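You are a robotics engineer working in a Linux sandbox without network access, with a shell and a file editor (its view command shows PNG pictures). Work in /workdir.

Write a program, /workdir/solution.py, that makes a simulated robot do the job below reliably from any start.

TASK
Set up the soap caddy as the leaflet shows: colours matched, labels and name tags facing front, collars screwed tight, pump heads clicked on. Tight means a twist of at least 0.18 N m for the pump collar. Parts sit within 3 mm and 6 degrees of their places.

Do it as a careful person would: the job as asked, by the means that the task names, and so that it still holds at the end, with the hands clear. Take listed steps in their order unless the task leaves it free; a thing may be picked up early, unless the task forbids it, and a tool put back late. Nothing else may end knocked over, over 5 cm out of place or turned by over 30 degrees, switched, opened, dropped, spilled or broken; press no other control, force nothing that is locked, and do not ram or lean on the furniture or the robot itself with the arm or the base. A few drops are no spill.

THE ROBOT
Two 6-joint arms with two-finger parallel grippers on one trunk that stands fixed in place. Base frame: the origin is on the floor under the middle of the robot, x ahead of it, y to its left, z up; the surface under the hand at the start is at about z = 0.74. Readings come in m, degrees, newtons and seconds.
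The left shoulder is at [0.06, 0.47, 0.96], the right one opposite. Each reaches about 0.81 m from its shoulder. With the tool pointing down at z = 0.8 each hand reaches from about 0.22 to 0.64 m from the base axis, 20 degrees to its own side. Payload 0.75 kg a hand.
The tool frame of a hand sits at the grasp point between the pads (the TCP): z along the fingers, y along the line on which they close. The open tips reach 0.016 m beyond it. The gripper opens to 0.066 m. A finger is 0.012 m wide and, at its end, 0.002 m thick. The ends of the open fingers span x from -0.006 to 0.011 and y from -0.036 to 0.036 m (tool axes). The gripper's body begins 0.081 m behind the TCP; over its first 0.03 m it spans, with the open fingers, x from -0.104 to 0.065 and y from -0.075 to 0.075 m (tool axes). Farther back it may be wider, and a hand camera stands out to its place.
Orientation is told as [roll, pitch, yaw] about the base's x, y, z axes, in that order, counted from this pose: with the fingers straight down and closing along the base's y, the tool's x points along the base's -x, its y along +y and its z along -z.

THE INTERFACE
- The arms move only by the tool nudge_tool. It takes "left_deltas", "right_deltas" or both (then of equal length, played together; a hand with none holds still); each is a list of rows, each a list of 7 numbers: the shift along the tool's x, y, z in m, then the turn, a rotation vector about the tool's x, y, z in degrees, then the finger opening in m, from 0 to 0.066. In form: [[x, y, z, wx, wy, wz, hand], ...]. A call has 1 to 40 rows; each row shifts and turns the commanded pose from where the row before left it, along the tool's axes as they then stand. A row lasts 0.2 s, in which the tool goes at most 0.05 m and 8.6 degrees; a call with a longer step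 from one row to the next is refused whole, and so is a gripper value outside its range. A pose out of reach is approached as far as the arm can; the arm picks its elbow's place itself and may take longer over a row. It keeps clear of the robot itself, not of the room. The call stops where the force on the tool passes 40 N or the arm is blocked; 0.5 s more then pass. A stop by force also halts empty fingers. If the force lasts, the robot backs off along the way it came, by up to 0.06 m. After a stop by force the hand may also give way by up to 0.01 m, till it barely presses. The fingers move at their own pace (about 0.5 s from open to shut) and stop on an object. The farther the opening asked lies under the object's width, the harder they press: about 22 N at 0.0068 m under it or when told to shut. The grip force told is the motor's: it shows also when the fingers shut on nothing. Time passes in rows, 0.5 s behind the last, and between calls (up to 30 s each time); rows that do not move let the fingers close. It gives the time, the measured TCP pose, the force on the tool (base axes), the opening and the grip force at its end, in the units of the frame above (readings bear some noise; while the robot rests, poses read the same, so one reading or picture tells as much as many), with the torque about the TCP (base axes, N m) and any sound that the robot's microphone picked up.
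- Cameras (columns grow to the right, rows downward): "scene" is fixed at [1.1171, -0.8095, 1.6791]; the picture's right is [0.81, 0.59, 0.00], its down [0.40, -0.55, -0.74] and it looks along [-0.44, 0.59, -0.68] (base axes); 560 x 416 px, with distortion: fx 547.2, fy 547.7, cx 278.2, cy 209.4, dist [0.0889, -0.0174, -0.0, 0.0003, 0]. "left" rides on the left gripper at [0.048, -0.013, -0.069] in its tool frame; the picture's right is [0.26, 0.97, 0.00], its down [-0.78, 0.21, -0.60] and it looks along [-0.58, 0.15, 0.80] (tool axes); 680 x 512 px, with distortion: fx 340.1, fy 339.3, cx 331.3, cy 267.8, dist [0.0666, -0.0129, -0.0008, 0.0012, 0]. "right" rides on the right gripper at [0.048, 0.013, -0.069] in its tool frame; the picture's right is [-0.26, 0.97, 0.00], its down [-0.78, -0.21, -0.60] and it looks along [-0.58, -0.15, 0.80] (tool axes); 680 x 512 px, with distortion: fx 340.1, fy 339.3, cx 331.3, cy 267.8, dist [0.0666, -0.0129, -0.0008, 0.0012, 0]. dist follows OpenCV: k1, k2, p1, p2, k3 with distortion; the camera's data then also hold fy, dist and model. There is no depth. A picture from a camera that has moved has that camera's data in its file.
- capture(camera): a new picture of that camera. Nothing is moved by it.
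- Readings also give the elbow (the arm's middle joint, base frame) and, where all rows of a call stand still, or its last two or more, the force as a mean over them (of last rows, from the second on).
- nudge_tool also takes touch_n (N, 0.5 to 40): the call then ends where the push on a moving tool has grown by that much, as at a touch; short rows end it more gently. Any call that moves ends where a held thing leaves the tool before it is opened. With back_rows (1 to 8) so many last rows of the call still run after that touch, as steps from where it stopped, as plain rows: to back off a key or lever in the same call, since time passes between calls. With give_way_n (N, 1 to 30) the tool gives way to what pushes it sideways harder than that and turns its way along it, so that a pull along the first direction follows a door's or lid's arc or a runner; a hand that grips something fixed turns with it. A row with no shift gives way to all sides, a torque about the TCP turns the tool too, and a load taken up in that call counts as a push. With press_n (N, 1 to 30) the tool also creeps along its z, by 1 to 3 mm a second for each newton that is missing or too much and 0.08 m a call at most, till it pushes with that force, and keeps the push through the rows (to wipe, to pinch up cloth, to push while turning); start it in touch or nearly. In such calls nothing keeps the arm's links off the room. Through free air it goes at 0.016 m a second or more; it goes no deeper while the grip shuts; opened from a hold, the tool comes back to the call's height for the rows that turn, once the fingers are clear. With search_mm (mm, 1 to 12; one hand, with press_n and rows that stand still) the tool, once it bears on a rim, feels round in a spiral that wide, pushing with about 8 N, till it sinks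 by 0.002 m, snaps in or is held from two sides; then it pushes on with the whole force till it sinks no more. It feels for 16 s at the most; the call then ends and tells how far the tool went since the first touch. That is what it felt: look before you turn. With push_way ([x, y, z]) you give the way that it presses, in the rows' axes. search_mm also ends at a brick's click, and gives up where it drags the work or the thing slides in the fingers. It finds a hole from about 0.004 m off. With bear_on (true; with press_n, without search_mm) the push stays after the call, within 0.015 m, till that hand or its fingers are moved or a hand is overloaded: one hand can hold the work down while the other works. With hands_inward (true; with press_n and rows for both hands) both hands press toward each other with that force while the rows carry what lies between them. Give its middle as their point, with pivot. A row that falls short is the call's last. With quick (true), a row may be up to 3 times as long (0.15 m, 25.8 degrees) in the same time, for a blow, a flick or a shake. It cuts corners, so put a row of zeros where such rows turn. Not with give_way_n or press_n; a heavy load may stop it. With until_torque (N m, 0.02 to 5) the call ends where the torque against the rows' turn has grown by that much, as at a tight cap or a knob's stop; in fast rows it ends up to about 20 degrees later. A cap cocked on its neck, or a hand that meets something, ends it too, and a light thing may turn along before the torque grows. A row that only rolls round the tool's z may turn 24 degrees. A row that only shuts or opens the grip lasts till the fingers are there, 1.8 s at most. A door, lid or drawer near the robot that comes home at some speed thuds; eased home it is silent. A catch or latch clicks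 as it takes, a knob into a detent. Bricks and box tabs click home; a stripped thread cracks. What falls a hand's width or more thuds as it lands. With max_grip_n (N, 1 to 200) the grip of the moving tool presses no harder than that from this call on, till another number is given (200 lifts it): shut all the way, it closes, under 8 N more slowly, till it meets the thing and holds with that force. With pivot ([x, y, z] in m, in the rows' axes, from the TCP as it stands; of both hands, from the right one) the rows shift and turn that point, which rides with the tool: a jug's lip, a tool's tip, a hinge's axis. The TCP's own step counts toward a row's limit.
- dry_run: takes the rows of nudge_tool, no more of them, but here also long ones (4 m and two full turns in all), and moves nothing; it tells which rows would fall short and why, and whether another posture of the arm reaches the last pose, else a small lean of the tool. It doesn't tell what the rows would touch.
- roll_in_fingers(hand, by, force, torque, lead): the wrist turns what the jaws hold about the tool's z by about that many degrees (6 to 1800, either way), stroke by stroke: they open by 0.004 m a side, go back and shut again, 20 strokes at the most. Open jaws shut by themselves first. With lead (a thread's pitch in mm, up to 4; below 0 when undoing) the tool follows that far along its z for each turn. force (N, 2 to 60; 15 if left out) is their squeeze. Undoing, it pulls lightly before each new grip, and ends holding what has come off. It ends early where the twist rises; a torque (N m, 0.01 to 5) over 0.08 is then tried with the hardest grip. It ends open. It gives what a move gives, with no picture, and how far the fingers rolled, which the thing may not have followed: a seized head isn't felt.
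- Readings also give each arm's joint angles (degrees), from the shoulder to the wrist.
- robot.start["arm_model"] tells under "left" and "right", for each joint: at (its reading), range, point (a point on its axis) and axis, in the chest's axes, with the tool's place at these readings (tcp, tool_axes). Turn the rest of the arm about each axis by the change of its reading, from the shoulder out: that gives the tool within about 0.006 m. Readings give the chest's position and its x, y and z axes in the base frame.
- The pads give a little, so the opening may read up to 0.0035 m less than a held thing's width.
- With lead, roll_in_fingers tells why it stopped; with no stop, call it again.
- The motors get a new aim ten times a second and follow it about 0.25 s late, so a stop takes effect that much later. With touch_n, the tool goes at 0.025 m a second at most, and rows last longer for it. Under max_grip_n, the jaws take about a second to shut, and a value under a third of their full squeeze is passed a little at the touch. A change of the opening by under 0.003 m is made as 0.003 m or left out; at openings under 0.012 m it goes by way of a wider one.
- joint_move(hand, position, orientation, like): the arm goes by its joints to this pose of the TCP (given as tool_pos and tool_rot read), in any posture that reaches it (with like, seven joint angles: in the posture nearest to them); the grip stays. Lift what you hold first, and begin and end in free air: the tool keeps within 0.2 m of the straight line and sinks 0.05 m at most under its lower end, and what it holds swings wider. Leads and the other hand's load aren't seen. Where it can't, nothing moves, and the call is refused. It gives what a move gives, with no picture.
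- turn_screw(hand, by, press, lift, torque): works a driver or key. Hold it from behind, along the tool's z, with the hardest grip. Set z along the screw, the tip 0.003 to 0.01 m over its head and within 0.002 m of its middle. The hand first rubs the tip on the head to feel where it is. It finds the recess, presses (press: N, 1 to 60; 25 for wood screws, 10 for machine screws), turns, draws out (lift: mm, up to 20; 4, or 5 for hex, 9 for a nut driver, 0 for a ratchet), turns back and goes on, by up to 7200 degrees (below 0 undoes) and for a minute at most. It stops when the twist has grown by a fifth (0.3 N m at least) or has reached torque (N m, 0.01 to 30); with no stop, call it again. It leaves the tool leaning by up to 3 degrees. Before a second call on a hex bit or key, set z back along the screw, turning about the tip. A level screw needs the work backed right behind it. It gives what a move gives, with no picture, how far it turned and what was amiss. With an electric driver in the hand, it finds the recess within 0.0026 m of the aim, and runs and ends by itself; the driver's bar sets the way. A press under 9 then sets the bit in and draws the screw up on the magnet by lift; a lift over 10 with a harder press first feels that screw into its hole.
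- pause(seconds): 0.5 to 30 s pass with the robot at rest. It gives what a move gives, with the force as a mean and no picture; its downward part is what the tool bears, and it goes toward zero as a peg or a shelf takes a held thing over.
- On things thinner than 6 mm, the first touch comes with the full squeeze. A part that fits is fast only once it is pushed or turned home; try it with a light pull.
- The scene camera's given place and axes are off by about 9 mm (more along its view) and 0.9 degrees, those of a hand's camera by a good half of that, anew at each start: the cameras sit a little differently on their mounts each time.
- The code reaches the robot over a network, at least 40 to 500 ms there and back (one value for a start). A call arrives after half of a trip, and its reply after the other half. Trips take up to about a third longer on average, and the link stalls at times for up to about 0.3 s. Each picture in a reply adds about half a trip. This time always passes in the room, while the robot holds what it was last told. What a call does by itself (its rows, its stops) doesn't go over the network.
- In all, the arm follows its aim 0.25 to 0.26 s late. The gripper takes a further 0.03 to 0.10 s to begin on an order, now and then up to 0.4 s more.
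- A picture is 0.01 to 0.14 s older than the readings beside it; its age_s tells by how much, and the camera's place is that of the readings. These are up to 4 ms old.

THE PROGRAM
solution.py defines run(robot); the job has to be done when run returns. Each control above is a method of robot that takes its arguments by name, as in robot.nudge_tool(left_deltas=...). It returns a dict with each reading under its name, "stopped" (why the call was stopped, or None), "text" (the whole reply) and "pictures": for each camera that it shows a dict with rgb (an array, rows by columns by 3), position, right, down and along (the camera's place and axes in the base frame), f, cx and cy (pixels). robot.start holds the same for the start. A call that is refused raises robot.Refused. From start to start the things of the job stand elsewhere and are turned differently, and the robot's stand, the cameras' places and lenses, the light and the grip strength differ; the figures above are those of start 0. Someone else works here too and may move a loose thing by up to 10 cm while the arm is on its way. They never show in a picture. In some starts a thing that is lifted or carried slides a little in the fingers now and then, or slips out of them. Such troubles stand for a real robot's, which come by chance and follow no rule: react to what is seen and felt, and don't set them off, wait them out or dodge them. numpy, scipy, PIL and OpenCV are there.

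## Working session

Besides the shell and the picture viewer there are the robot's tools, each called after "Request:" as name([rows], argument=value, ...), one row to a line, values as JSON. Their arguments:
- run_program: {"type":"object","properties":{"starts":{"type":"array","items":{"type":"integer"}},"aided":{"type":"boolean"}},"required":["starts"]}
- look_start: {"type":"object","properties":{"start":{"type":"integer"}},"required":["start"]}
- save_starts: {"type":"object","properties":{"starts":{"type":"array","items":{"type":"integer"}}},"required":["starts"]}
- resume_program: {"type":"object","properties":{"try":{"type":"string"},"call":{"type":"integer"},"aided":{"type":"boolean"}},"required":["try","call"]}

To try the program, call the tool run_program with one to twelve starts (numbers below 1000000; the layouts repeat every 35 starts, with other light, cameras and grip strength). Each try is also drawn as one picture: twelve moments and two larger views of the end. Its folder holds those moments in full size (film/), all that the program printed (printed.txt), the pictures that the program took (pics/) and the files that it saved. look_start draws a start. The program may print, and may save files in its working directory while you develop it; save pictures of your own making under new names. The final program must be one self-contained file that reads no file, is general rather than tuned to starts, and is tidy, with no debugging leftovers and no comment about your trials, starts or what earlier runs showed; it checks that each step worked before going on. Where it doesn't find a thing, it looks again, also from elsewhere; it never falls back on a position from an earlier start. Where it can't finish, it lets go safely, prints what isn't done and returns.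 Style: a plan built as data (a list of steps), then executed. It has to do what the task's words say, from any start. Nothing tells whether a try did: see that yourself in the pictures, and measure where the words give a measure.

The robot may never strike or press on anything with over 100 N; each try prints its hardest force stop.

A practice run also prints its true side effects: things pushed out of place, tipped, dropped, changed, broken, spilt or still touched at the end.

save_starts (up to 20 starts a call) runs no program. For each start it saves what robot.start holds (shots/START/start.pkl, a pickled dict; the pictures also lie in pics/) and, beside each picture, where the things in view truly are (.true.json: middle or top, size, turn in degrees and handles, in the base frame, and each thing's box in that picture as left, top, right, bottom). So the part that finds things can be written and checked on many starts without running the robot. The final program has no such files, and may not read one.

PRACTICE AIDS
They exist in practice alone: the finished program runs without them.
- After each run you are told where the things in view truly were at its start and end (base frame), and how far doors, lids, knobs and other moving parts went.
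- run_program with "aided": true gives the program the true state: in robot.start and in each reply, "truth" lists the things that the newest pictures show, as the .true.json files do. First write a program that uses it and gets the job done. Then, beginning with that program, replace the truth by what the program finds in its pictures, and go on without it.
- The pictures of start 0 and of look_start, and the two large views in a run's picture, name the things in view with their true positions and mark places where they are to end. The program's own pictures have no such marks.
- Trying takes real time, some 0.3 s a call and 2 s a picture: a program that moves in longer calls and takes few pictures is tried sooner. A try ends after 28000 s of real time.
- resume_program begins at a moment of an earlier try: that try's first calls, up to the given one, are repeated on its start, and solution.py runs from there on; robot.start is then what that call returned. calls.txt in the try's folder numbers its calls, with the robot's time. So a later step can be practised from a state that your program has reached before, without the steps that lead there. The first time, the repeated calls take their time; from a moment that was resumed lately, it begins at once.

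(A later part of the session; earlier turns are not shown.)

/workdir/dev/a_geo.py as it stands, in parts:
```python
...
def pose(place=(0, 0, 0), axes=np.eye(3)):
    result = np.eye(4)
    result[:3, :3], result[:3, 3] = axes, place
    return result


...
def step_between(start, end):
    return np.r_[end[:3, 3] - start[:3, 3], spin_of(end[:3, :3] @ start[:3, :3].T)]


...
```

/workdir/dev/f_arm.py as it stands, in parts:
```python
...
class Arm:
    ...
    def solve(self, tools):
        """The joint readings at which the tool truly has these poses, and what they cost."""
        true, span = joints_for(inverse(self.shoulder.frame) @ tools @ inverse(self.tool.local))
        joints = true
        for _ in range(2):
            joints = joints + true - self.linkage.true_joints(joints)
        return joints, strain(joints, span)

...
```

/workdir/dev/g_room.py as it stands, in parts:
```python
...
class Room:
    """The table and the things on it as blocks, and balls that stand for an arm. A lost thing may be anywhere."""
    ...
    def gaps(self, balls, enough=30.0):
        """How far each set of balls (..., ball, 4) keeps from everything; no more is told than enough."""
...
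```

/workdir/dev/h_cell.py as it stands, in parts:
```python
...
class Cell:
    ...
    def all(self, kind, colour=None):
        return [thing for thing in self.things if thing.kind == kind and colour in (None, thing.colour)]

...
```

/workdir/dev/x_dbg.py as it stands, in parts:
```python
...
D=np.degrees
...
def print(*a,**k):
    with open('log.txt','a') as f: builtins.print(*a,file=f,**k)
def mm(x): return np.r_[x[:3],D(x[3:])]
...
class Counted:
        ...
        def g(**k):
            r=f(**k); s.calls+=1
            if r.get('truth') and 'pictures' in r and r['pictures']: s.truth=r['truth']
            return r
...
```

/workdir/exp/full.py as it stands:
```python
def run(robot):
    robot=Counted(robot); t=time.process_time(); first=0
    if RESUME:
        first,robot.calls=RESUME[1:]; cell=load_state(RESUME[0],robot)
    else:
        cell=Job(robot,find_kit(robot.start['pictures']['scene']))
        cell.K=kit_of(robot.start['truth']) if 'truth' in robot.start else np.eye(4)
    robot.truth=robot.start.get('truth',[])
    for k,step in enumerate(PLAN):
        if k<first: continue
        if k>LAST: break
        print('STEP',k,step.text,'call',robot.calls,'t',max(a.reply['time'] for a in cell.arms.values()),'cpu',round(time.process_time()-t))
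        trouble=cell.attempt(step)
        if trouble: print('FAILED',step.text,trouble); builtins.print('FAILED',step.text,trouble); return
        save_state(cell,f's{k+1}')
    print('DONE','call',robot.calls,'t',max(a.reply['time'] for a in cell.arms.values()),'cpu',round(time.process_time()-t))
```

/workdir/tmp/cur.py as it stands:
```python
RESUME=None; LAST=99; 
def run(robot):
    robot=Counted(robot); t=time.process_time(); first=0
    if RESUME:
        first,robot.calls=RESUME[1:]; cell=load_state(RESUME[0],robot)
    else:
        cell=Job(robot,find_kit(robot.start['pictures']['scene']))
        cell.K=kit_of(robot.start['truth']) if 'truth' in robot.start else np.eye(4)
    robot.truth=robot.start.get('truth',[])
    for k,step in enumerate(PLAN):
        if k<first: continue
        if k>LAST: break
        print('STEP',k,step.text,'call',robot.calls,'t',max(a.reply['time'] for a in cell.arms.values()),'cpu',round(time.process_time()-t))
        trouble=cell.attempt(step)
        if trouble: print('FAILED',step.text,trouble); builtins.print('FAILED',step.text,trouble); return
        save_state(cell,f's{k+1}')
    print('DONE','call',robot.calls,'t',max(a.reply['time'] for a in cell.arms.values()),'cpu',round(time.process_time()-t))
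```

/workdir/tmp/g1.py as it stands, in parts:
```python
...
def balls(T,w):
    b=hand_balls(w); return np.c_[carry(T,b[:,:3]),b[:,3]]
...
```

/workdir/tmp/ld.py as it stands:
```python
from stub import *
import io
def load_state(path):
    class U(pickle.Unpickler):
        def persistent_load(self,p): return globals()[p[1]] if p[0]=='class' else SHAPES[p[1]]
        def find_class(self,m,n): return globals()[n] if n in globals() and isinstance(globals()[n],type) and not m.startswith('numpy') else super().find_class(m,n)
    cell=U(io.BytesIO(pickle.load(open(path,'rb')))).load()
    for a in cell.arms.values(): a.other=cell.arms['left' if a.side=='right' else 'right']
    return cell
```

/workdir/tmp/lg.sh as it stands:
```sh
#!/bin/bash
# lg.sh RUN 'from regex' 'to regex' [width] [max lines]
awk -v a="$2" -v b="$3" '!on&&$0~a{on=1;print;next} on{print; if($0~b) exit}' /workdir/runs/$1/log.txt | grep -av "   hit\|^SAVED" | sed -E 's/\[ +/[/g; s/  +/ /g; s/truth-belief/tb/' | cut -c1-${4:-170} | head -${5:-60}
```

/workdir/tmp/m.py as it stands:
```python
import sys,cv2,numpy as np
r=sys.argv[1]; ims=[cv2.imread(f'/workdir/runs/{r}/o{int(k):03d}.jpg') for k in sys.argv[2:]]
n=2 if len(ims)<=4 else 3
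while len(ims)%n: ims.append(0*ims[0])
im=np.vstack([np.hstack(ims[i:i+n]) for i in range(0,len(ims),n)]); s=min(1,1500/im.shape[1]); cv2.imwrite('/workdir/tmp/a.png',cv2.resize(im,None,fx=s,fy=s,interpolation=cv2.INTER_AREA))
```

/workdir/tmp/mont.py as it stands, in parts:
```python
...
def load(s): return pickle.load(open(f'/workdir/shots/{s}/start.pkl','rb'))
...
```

```bash
cd /workdir && tmp/lg.sh 050_start43 'STEP 21' 'TROUBLE' 170 60 | grep -v "look.*sighted" | tail -22; echo; tmp/lg.sh 050_start58 'STEP 19' 'TROUBLE' 170 45
```

```text
 ! 1495.0 ['the right forearm leant on something, up to 8 N']
 ! 1496.2 ['the right forearm leant on something, up to 5 N']
 slid [4.14 -1.49 2.31 0.06 -0.3 0.02] t=1497.3 F=[-0.8 -3.1 4.7] M=[0.14 -0.12 0.09] w=20.9/32.9
 look 225 held [0.61, 0.81, 0.81] [-1.98 -0.39 1.36 1.16 9.81 0.85]
 home [6.45 -1.05 1.54 -0.2 4.07 0.24] t=1497.3 F=[-0.8 -3.1 4.7] M=[0.14 -0.12 0.09] w=20.9/32.9
 ! 1501.2 ['the right forearm leant on something, up to 5 N']
 look 226 held [0.88, 0.8, 0.72] [-2.29 -0.3 1.51 0.37 9.51 -0.09]
 ! 1504.5 ['the right forearm leant on something, up to 20 N']
 look 227 line_up tool [-0.56 -1.42 -2.88 -0.34 0.24 -0.22] r pump:0.37 pump:0.24 collar:0.44 collar:0.26 purple clip:0.74 0.6s
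 own [25.36 2.72 8.57 0.64 -0.36 0.32] [-2.52 -0.27 1.91 0.39 9.28 -0.38] tb [1.26 -2.59 -6.95]
 look 228 line_up tool [-0.02 0.17 -0.04 0.04 -0.06 -0.04] l caddy:0.73 teal bottle:0.45 purple clip:0.27 0.5s
 obs [25.35 2.69 8.57 0.64 -0.36 0.24] [-2.52 -0.27 1.9 0.39 9.29 -0.38] tb [2.2 -5.59 -10.94]
 ! 1507.6 ['the right forearm leant on something, up to 19 N']
 mouth [16.16 -2.07 0.83 -0.16 -0.18 -0.24]
 ! 1511.6 ['the right forearm leant on something, up to 5 N']
 midway [9.98 -1.58 2.14 -0.26 -0.2 -0.03]
 slid [9.98 -1.58 2.14 -0.26 -0.2 -0.03] t=1511.6 F=[4.9 6.3 -2. ] M=[0.08 -0.04 0.14] w=20.9/33.3
 look 229 held [0.91, 0.87, 0.83] [-2.35 -0.28 2.06 -0.42 9.71 -0.57]
 home [10.36 -0.44 2.94 0.29 0.1 0.93] t=1511.6 F=[4.9 6.3 -2. ] M=[0.08 -0.04 0.14] w=20.9/33.3
 ! 1514.1 ['the right forearm leant on something, up to 5 N']
 look 230 held [0.94, 0.91, 0.84] [-2.58 -0.35 2.2 -0.29 9.62 -0.54]
 look 231 line_up tool [0.16 -0.18 -0.2 -0.04 -0.01 0.01] r pump:0.17 teal bottle:0.13 orange bottle:0.00 collar:0.30 purple clip:0.27 0.6s

STEP 19 put a collar on the purple bottle call 523 t 1135.5 cpu 196
== collar left lean 18 az 285 up w31.0 cost 0.19 [-48.79 106.97 123.7 ] passes 0
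 look 156 sighted tool [-0.5 -0.29 0.72 -0.06 0.05 0.4 ] l 0.1s
 look 157 sighted tool [-0.55 0.23 0.34 0.06 0.11 0.06] l 0.1s
 look 158 grasp tool [0.04 -0.1 -0.17 -0.07 -0.05 0.03] l 0.1s
 look 159 held [0.84, 0.81, 0.8] [0.6 -0.08 -1.85 0.17 0.38 -0.43]
 look 160 held [0.85, 0.78, 0.76] [0.81 -0.09 -2.09 0.3 0.55 -0.5 ]
 look 161 line_up tool [0.13 0.05 -0.14 0.02 0.01 0.02] l caddy:0.81 collar:0.87 0.3s
 own [0.46 -0.85 42.75 -0.29 0.12 0.16] [0.81 -0.07 -2.07 0.19 0.61 -0.57] tb [-2.09 -71.52 -50.44]
 look 162 line_up tool [0.37 0.4 -0.25 -0.03 -0.03 -0.16] r caddy:0.71 orange bottle:0.50 collar:0.85 0.4s
 obs [0.67 -1.65 42.94 -0.88 0.19 -0.01] [1.74 -0.06 -1.94 -0.07 1.11 -0.43] tb [-2.3 -70.65 -50.69]
 look 163 held [0.79, 0.87, 0.83] [1.98 0. -2.83 0.05 8.52 -0.77]
 home [1.1 -1.11 6.04 -7.71 -2.64 0.23] t=1176.1 F=[2.5 -2.6 9.9] M=[0.02 0.08 -0.01] w=31.0/22.6
 look 164 held [0.81, 0.82, 0.74] [1.49 -0.2 -3.39 0.6 3.13 -0.59]
 look 165 line_up tool [0.22 -0.05 -0.58 0. -0.03 0. ] l pump:0.29 caddy:0.76 purple bottle:0.05 collar:0.85 0.7s
 own [-1.18 -0.74 41.14 -0.16 0.05 -0.03] [1.49 -0.16 -3.21 0.54 3.33 -0.67] tb [-0.49 -71.58 -48.86]
 look 166 line_up tool [0.78 -0.17 -0.15 -0.03 -0.08 -0.18] r pump:0.18 caddy:0.82 purple bottle:0.10 head:0.36 collar:0.75 0.7s
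 obs [-1.11 -1.05 41.34 -0.43 -0.05 -0.04] [1.88 -0.15 -3.33 0.58 3.59 -0.65] tb [-0.53 -71.26 -49.1 ]
TROUBLE put a collar on the purple bottle : the purple bottle is not where it was 551
```

```bash
cd /workdir && tmp/lg.sh 050_start43 'STEP 21' 'TROUBLE' 150 60 | grep -v "look.*sighted" | head -18; grep -al "leant\|struck\|bumped" runs/050*/log.txt runs/048*/log.txt; grep -ah "      ! " runs/050*/log.txt | sed -E 's/^ +! [0-9.]+ //; s/[0-9.]+/N/g' | sort | uniq -c | sort -rn | cut -c1-170; python3 tmp/m.py 050_start58 162 163 164 166; ls runs/050_start43/film
```

```text
STEP 21 slide the purple lock clip on call 709 t 1414.8 cpu 222
== purple clip right lean 48 az 180 down w21.8 cost 9.45 [0. -280. 4.] passes 0
 look 210 grasp tool [-0.22 0.19 -0.14 0.05 0.05 -0.02] r 0.1s
 look 211 held [0.75, 0.74, 0.78] [-3.62 -0.07 0.68 1.11 5.83 1.84]
 look 212 held [0.69, 0.71, 0.68] [-2.7 0.17 -0.84 0.82 6.28 2.09]
== purple clip right lean 42 az 182 down w21.8 cost 5.37 [-52.81 -38.33 132.36] passes 0
 look 216 grasp tool [0.03 -0.14 0.12 -0.03 -0.02 -0.02] r 0.1s
 look 217 held [0.79, 0.79, 0.74] [-1.5 -0.11 0.02 0.6 4.75 0.37]
 look 218 held [0.72, 0.67, 0.72] [-2.09 -0.22 0.87 0.68 5.24 0.5 ]
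 ! 1472.7 ['the right forearm leant on something, up to 12 N']
 look 219 line_up tool [0.21 0.16 0.5 -0.03 -0.1 0.09] r pump:0.22 teal bottle:0.07 purple clip:0.72 0.4s
 own [27.28 0.97 4.86 0.18 -0.15 -0.34] [-2.35 -0.25 1.35 0.97 5.07 0.47] tb [-2.49 0.28 -0.15]
 look 220 line_up tool [-0.1 0.16 0.22 -0.04 0.04 0.02] l pump:0.23 caddy:0.74 purple clip:0.93 0.6s
 obs [24.37 0.99 5.38 0.33 -1.73 -0.61] [-0.75 -0.18 -1.13 1.02 3.49 0.71] tb [0.52 0.21 -0.87]
 ! 1475.5 ['the right forearm leant on something, up to 15 N']
 mouth [15.99 -0.27 1.58 -0.15 0. -0.16]
 midway [11.31 -3.15 3.47 -0.17 -0.85 -0.23]
 slid [11.31 -3.15 3.47 -0.17 -0.85 -0.23] t=1479.3 F=[7.8 6.7 0. ] M=[-0.03 -0.02 -0.11] w=20.9/33.2
runs/050_start43/log.txt
     15 ['the right forearm leant on something, up to N N']
     15 ['stopped (right hand): the force on the tool passed its limit at N N (the readings are from after the stop); the commanded pose is now the measured one']
     12 ['heard: snap']
      1 ['stopped in row N (right hand): the held thing left the tool; the commanded pose is now the measured one']
      1 ['stopped in row N (left hand): the held thing left the tool; the commanded pose is now the measured one']
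      1 ['heard: thud']
00_0s.png
01_95s.png
02_135s.png
03_225s.png
04_312s.png
05_444s.png
06_557s.png
07_770s.png
08_1064s.png
09_1387s.png
10_1539s.png
11_1792s.png
```

View /workdir/tmp/a.png

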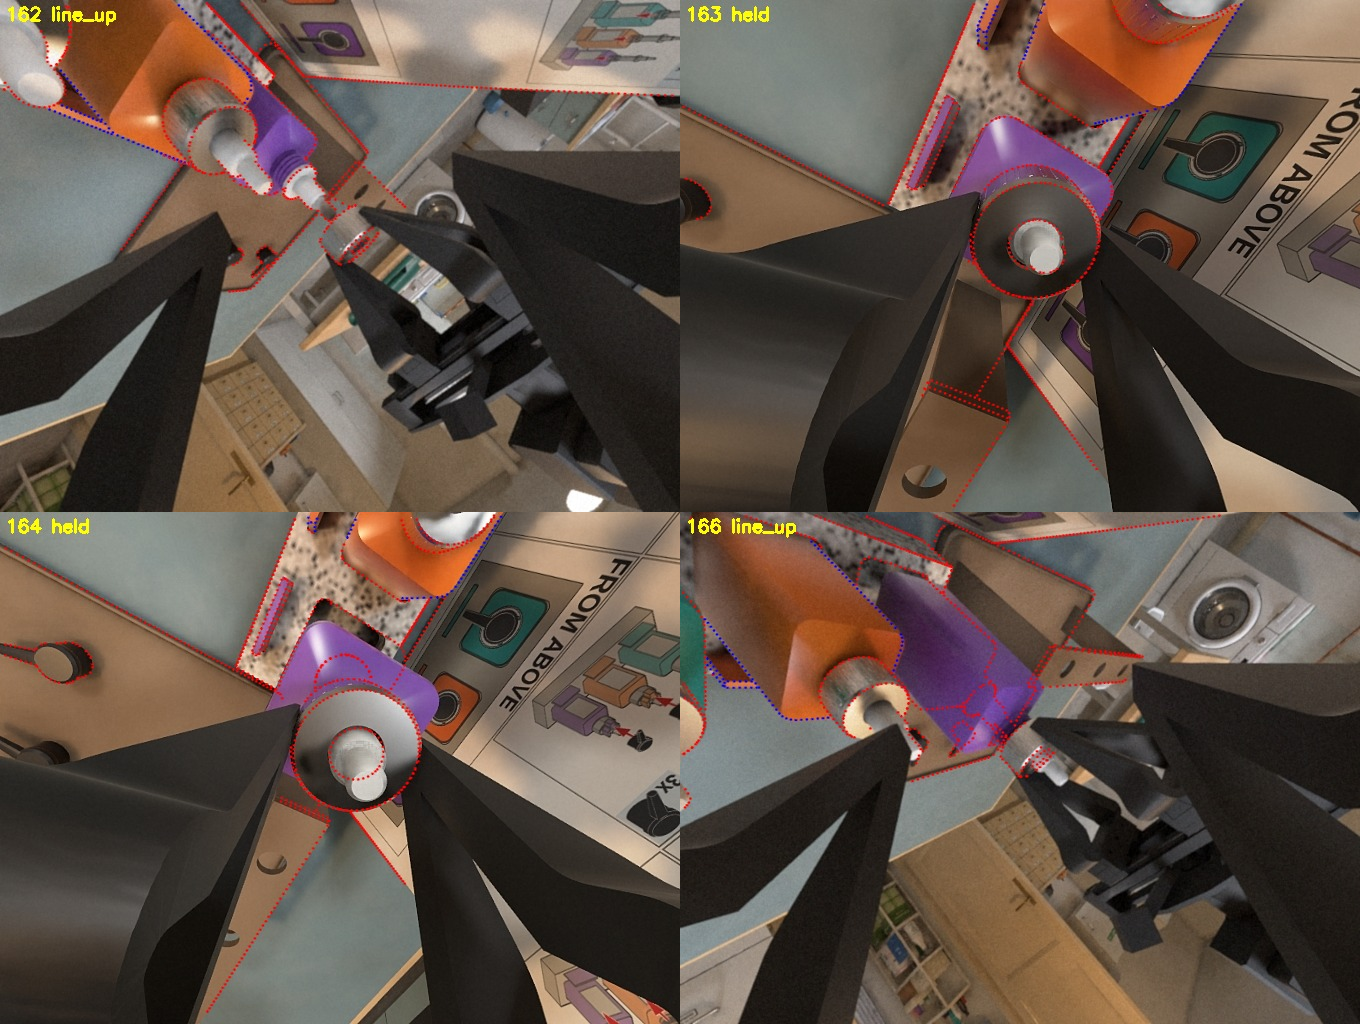

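```bash
cd /workdir && cat > tmp/g3.py <<'E'
from ld import *
def looks(run):
    L={};f=open(f'/workdir/runs/{run}/looks.pkl','rb')
    while 1:
        try: l=pickle.load(f); L[l['n']]=l
        except EOFError: return L
if __name__=='__main__':
  cell=load_state('/workdir/runs/050_start43/s21.pkl'); L=looks('050_start43'); a=cell.arms['right']
  lf=cell.all('leaflet')[0]; print(mm(step_between(np.eye(4),lf.frame)))
  for n in (219,227):
    T=L[n]['cam']@L[n]['tool']
    for dx,dz in ((0,0),(0,-5),(-14,-2)):
        q=a.solve(pose((dx,0,dz))@T)[0]; B=a.balls(q[None],21)[0]; g=Room([lf]).gaps(B[:,None],60.); k=np.argsort(g)[:4]
        print(n,dx,dz,D(q).round(),[(int(i),B[i].round().tolist(),g[i].round(1)) for i in k[:3]])
E
cd tmp; python3 g3.py; cd ..; for f in runs/050*/log.txt runs/048*/log.txt; do awk '/^== collar/{c=1} /^STEP/{c=0} c&&/  home/{gsub(/[\[\]]/," "); printf "%.1f/%.0f ", $4, sqrt($5*$5+$6*$6)} /tightened/{printf "(%s) ", $3}' $f; done; echo; ls runs/050_start43/pics | sed -n '470,480p'
```

```text
[-0.45  -0.443  0.102  0.154  0.175 -0.01 ]
219 0 0 [ 55.  54.  47. -43.  57.  75.] [(8, [-233.0, -108.0, 309.0, 42.0], np.float64(-0.1)), (7, [-250.0, -132.0, 315.0, 42.0], np.float64(2.8)), (9, [-216.0, -84.0, 303.0, 42.0], np.float64(4.4))]
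219 0 -5 [ 55.  54.  47. -43.  56.  76.] [(8, [-233.0, -108.0, 305.0, 42.0], np.float64(-3.7)), (7, [-250.0, -132.0, 311.0, 42.0], np.float64(-0.8)), (9, [-216.0, -84.0, 299.0, 42.0], np.float64(1.5))]
219 -14 -2 [ 56.  51.  52. -45.  56.  78.] [(9, [-229.0, -85.0, 304.0, 42.0], np.float64(-2.9)), (8, [-245.0, -109.0, 311.0, 42.0], np.float64(-1.1)), (10, [-213.0, -60.0, 297.0, 42.0], np.float64(2.9))]
227 0 0 [ 56.  52.  51. -50.  55.  82.] [(9, [-229.0, -83.0, 298.0, 42.0], np.float64(-7.7)), (8, [-245.0, -107.0, 305.0, 42.0], np.float64(-6.7)), (10, [-212.0, -59.0, 291.0, 42.0], np.float64(-0.2))]
227 0 -5 [ 56.  53.  52. -50.  54.  83.] [(9, [-229.0, -83.0, 294.0, 42.0], np.float64(-11.0)), (8, [-245.0, -107.0, 301.0, 42.0], np.float64(-10.7)), (10, [-212.0, -59.0, 286.0, 42.0], np.float64(-2.5))]
227 -14 -2 [ 57.  50.  56. -51.  54.  85.] [(9, [-241.0, -83.0, 298.0, 42.0], np.float64(-13.0)), (10, [-226.0, -59.0, 290.0, 42.0], np.float64(-11.7)), (8, [-257.0, -107.0, 307.0, 42.0], np.float64(-4.6))]
-0.0/0 (-6) -0.2/0 (-11) -0.2/1 (-5) 0.3/1 (-6) 0.1/2 (-4) 0.1/1 (-5) -0.8/0 (-4) -0.0/3 (-5) -0.3/1 (-4) -0.2/0 (-7) -0.2/0 (-6) 0.0/1 (-5) -0.1/1 (-7) 0.6/2 (-7) -0.3/1 (-4) -0.2/0 (-8) -0.4/0 (-6) -0.6/1 (-7) -0.5/0 (-6) -0.7/0 (-8) 6.0/8 -0.1/0 (-5) 0.0/1 (-8) -1.4/2 (-5) -0.5/0 (-4) -0.3/0 (-6) -1.1/1 (-7) 0.4/0 (-5) 0.1/1 (-6) -0.4/1 (-6) 1.2/1 (-5) -0.1/2 (-8) -0.9/1 (-7) -0.5/0 (-5) -0.6/0 (-9) 0.4/1 (-9) -0.3/0 (-8) -0.2/0 (-11) -0.6/1 (-9) 
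864_left.png
866_left.json
866_left.png
868_left.json
868_left.png
870_left.json
870_left.png
872_left.json
872_left.png
874_left.json
874_left.png
```

View /workdir/runs/050_start43/film/10_1539s.png

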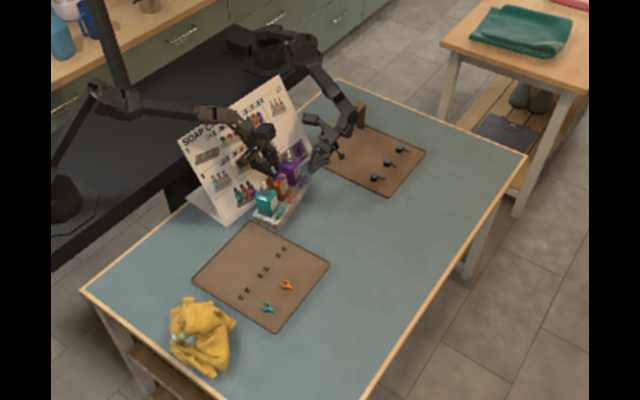

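```bash
cd /workdir; for f in runs/050*/log.txt runs/048*/log.txt; do awk '/^== .*clip (right|left)/{c=1; l=$6 substr($9,1,1); w=$10} /^STEP/{c=0} c&&/  obs/{gsub(/[\[\]]/," "); printf "%s%s:%.0f ", l, (w=="w21.8"?"":"D"), $12}' $f; done; echo; for f in runs/050*/log.txt; do awk '/^== .*clip (right|left)/{c=1} /^STEP/{c=0} c&&/  slid/{gsub(/[\[\]]/," "); printf "(%.1f,%.1f,%.1f)", $2,$3,$4}  c&&/  seated/{gsub(/[\[\]]/," "); printf "->(%.1f,%.1f,%.0f) ", $2,$3,$7}' $f; done; echo;  tmp/lg.sh 050_start103 'STEP 22' 'review' 200 100 | grep -av "look.*sighted\|STEP\|own\|obs\|mouth\|midway\|line_up" | tail -32
```

```text
36d:2 36dD:1 42dD:1 42dD:4 42dD:4 36d:3 36d:1 36d:5 36d:1 6u:-1 36d:-0 36d:4 18d:4 36d:2 18d:3 0d:0 42d:3 42d:5 42d:9 42d:6 51d:3 30d:2 30d:2 30d:1 42d:1 42d:1 18u:-1 36dD:0 36d:2 36dD:1 30d:1 36d:4 18d:1 18d:5 18d:1 6d:1 30d:1 36d:1 30d:1 12d:1 36d:4 12u:-1 30d:2 12u:-0 30d:2 30d:3 42d:2 30d:1 12d:1 36d:3 18u:-2 6d:1 
(0.6,0.3,1.6)->(1.1,0.1,0) (0.5,-0.2,1.6)->(-0.2,1.0,-1) (1.0,0.1,1.0)(0.7,0.2,2.6)(0.8,-0.2,1.8)->(4.2,-1.2,1) (0.1,0.1,2.1)->(0.4,0.5,0) (0.0,0.2,1.3)(0.5,0.2,0.9)(-0.2,0.0,0.9)->(-0.2,0.2,1) (1.3,0.2,1.7)->(0.3,0.3,-1) (1.6,1.3,4.9)(0.2,0.6,1.7)->(1.0,0.0,1) (1.1,0.6,1.9)(1.0,0.5,0.9)->(0.1,0.8,0) (-1.1,-0.4,0.7)->(-0.2,0.3,-1) (-0.1,0.4,1.4)->(0.0,0.3,1) (0.5,0.5,0.8)->(-0.3,1.2,1) (11.3,-3.1,3.5)(4.1,-1.5,2.3)(10.0,-1.6,2.1)(2.3,-0.6,1.1)(1.4,0.6,2.1)->(0.9,0.5,0) (0.7,-0.5,1.1)->(1.1,-0.5,-1) (8.5,-2.7,0.7)(0.6,-0.1,1.2)->(0.3,0.1,0) (0.8,-0.1,1.2)->(0.5,-0.1,-0) (0.5,-0.4,2.4)->(0.8,0.6,-0) (1.4,0.4,2.7)->(0.4,0.5,-2) (0.4,-0.7,1.1)->(0.5,-0.5,-1) (1.0,0.4,1.4)->(0.6,0.6,-0) (-0.5,-0.9,1.4)->(0.9,-0.4,2) (0.7,0.2,1.9)(0.8,0.2,2.2)(-0.5,-0.5,1.2)->(-0.6,-0.1,-0) (0.4,0.5,1.2)->(0.8,-0.5,-1) 
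 home [4.09 1.74 1.78 -0.93 -0.75 -0.73] t=1787.8 F=[4.2 4.3 -0.4] M=[-0.03 0.03 -0.04] w=25.2/33.2
 look 265 held [0.79, 0.78, 0.73] [-2.82 -1.13 0.73 3.56 3.3 -0.19]
 slid [0.76 -0.21 1.83 0.04 -0.33 0.05] t=1804.2 F=[4.7 4.2 -1.6] M=[-0.07 0.02 -0.01] w=25.2/33.1
 look 268 held [0.49, 0.49, 0.45] [-1.07 -0.93 -1.46 3.58 2.61 -0.19]
 home [0.62 0.01 2.25 0.41 -1.31 0.36] t=1804.2 F=[4.7 4.2 -1.6] M=[-0.07 0.02 -0.01] w=25.2/33.1
 seated [4.18 -1.17 0. 0. 0.01 1.25] tb [0.2 -0.45 -0.64] 881 TRUE c(5,-1,0d) c(0,0,0d)
 look 272 grasp tool [0.17 -0.24 0.6 0.06 0.01 -0.13] r 0.1s
 look 273 held [0.74, 0.78, 0.72] [-3.15 -0.29 0.54 0.25 4.37 -0.61]
 look 274 held [0.85, 0.81, 0.79] [-3.36 -0.36 0.98 0.51 3.98 -0.71]
 slid [0.11 0.09 2.13 -0.14 0.12 -0.07] t=1843.3 F=[5.8 7.8 -1.6] M=[-0.08 0.1 -0.07] w=20.7/33.1
 look 277 held [0.56, 0.74, 0.71] [-2.54 -0.11 -0.57 0.12 9.29 -0.27]
 home [1.94 0.68 2.17 0.35 6.55 -0.02] t=1843.3 F=[5.8 7.8 -1.6] M=[-0.08 0.1 -0.07] w=20.7/33.1
 seated [0.38 0.45 -0. 0. 0. 0.39] tb [-0.77 -0.68 0.05] 908 TRUE c(0,-0,1d) c(5,-1,0d) c(0,0,0d)
 look 279 locate tool [-0.14 0.42 -0.01 0.11 0.03 -0.03] r caddy:0.81 orange bottle:0.48 0.3s
 check teal clip [0.46 0.37 -0.01 0. 0. 0.2 ] tb [-1.06 -0.55 0.04] TRUE c(0,-0,1d) c(5,-1,0d) c(0,0,0d)
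 look 282 grasp tool [0.31 -0.12 -0.12 -0.15 -0.06 0.13] l 0.1s
 look 283 held [0.92, 0.89, 0.85] [-0.54 -0.15 0.36 -0.49 -0.16 -1.24]
 look 284 held [0.95, 0.9, 0.84] [-0.57 -0.22 0.43 -0.8 -0.19 -1.76]
 reach [0.87 1.1 15.47 0.16 -0.03 0.22]
 press 3 [-0.34 -0.08 9.05 -0.04 0.16 -0.22] t=1891.6 F=[1. -1.6 6.2] M=[0.09 -0.02 0. ] w=23.8/32.8 TRUE c(0,-0,0d) c(5,-1,0d) c(0,0,0d) h(-0,0,-3d)
 press 6 [-0.04 0.06 4.74 -0. 0.12 -0.15] t=1892.8 F=[3.2 -3.1 12. ] M=[0.06 0.1 0.02] w=23.8/33.0 TRUE c(0,1,0d) c(5,-1,0d) c(0,0,0d) h(-0,0,-3d)
 ! 1893.9 ['heard: snap']
 press 9 [-0.61 0.52 1.57 0.3 0.35 -0.12] t=1893.9 F=[3.3 -3.8 12. ] M=[-0.05 0.01 0.03] w=23.8/33.1 TRUE c(0,-0,0d) c(5,-1,0d) c(0,0,0d) h(-0,0,-3d)
 seated [0.01 0.37 -0.49 -0.05 -0.25 -2.7 ] tb [-0.99 -0.28 0.76] 945 TRUE c(0,1,0d) c(5,-1,0d) c(0,0,0d) h(-0,0,-3d)
 look 288 locate tool [0.27 -0.4 -0.89 -0.05 -0.09 0. ] l caddy:0.88 0.4s
 check orange clip [5.1 -0.82 -0.11 -0. 0.03 0.96] tb [-0.67 -0.18 -0.52] TRUE c(0,1,0d) c(5,-1,0d) c(0,0,0d) h(-0,0,-3d)
== straighten orange clip [5.08 -0.9 -0.1 -0. 0.03 0.96]
 look 291 grasp tool [0.24 -0.08 0.23 -0.09 -0.03 0.06] l caddy:0.83 teal bottle:0.26 orange bottle:0.40 0.7s
 look 292 held [0.59, 0.67, 0.69] [-5.65 0.42 1.22 -0.35 5.98 -1.98]
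 ! 1921.5 ['heard: thud']
TROUBLE see that the orange lock clip sits right : the orange clip is not where it was 964
 review orange clip
```

```bash
cd /workdir; ls; ls dev tmp exp; wc -l dev/*.py exp/full.py; cat build.sh mk.sh
```

```text
__pycache__
build.sh
dev
dev_bak1
dev_bak2
exp
mk.sh
old
pics
runs
shots
solution.py
start0
tmp
dev:
a_geo.py
b_pic.py
c_belief.py
d_kin.py
e_parts.py
f_arm.py
g_room.py
h_cell.py
i_find.py
j_holds.py
k_hands.py
m_job.py
x_dbg.py

exp:
e10.py
e11.py
e12.py
e13.py
e14.py
e15.py
e16.py
e17.py
e18.py
e19.py
e20.py
e21.py
e22.py
e23.py
e24.py
e25.py
e26.py
e27.py
e28.py
e29.py
e30.py
e31.py
e32.py
e5.py
e6.py
e7.py
e8.py
e9.py
full.py

tmp:
F.json
G.json
G2.json
a.png
ae.py
b.png
c.py
cams7.pkl
cur.py
diag.py
dry.py
dry2.py
dry3.py
dry4.py
dry5.py
dry6.py
dry7.py
dry8.py
ex1.py
f1.txt
f2.txt
feas.py
fing.py
fing2.py
fing3.py
fing4.py
fit7.pkl
fl.pkl
g1.py
g2.py
g3.py
geo.py
geo2.py
kit.py
ld.py
lg.sh
lib.py
load.txt
m.py
m0.png
m18.png
m26.png
m9.png
map.py
mont.py
ov.py
pb.py
pg.py
q.py
q1.py
q2.py
s1.py
s2.py
sf.py
sm.sh
stub.py
sv.py
t1.py
t2.py
t3.py
t4.py
t5.py
t6.py
t7.py
t8.py
tr.py
v.py
v2.py
v3.py
   179 dev/a_geo.py
   144 dev/b_pic.py
   231 dev/c_belief.py
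   168 dev/d_kin.py
    75 dev/e_parts.py
   235 dev/f_arm.py
    86 dev/g_room.py
   140 dev/h_cell.py
   169 dev/i_find.py
   218 dev/j_holds.py
   342 dev/k_hands.py
   233 dev/m_job.py
   113 dev/x_dbg.py
    16 exp/full.py
  2349 total
#!/bin/bash
# build.sh [experiment file]
cd /workdir
if [ -n "$1" ]; then cat dev/[a-w]_*.py dev/x_dbg.py $1 > solution.py; else cat dev/[a-w]_*.py > solution.py; fi
python3 -m py_compile solution.py
#!/bin/bash
# mk.sh [run_folder step] : dev build, optionally resuming before a step of an earlier run; LAST=n stops after a step
cd /workdir
if [ -n "$1" ]; then c=$(grep -a "^SAVED s$2 " runs/$1/log.txt | awk '{print $4}'); r="('/workdir/runs/$1/s$2.pkl',$2,$c)"; echo "resume $1 call $c"; else r=None; fi
(echo "RESUME=$r; LAST=${LAST:-99}; $EXTRA"; cat exp/full.py) > tmp/cur.py; ./build.sh tmp/cur.py
```

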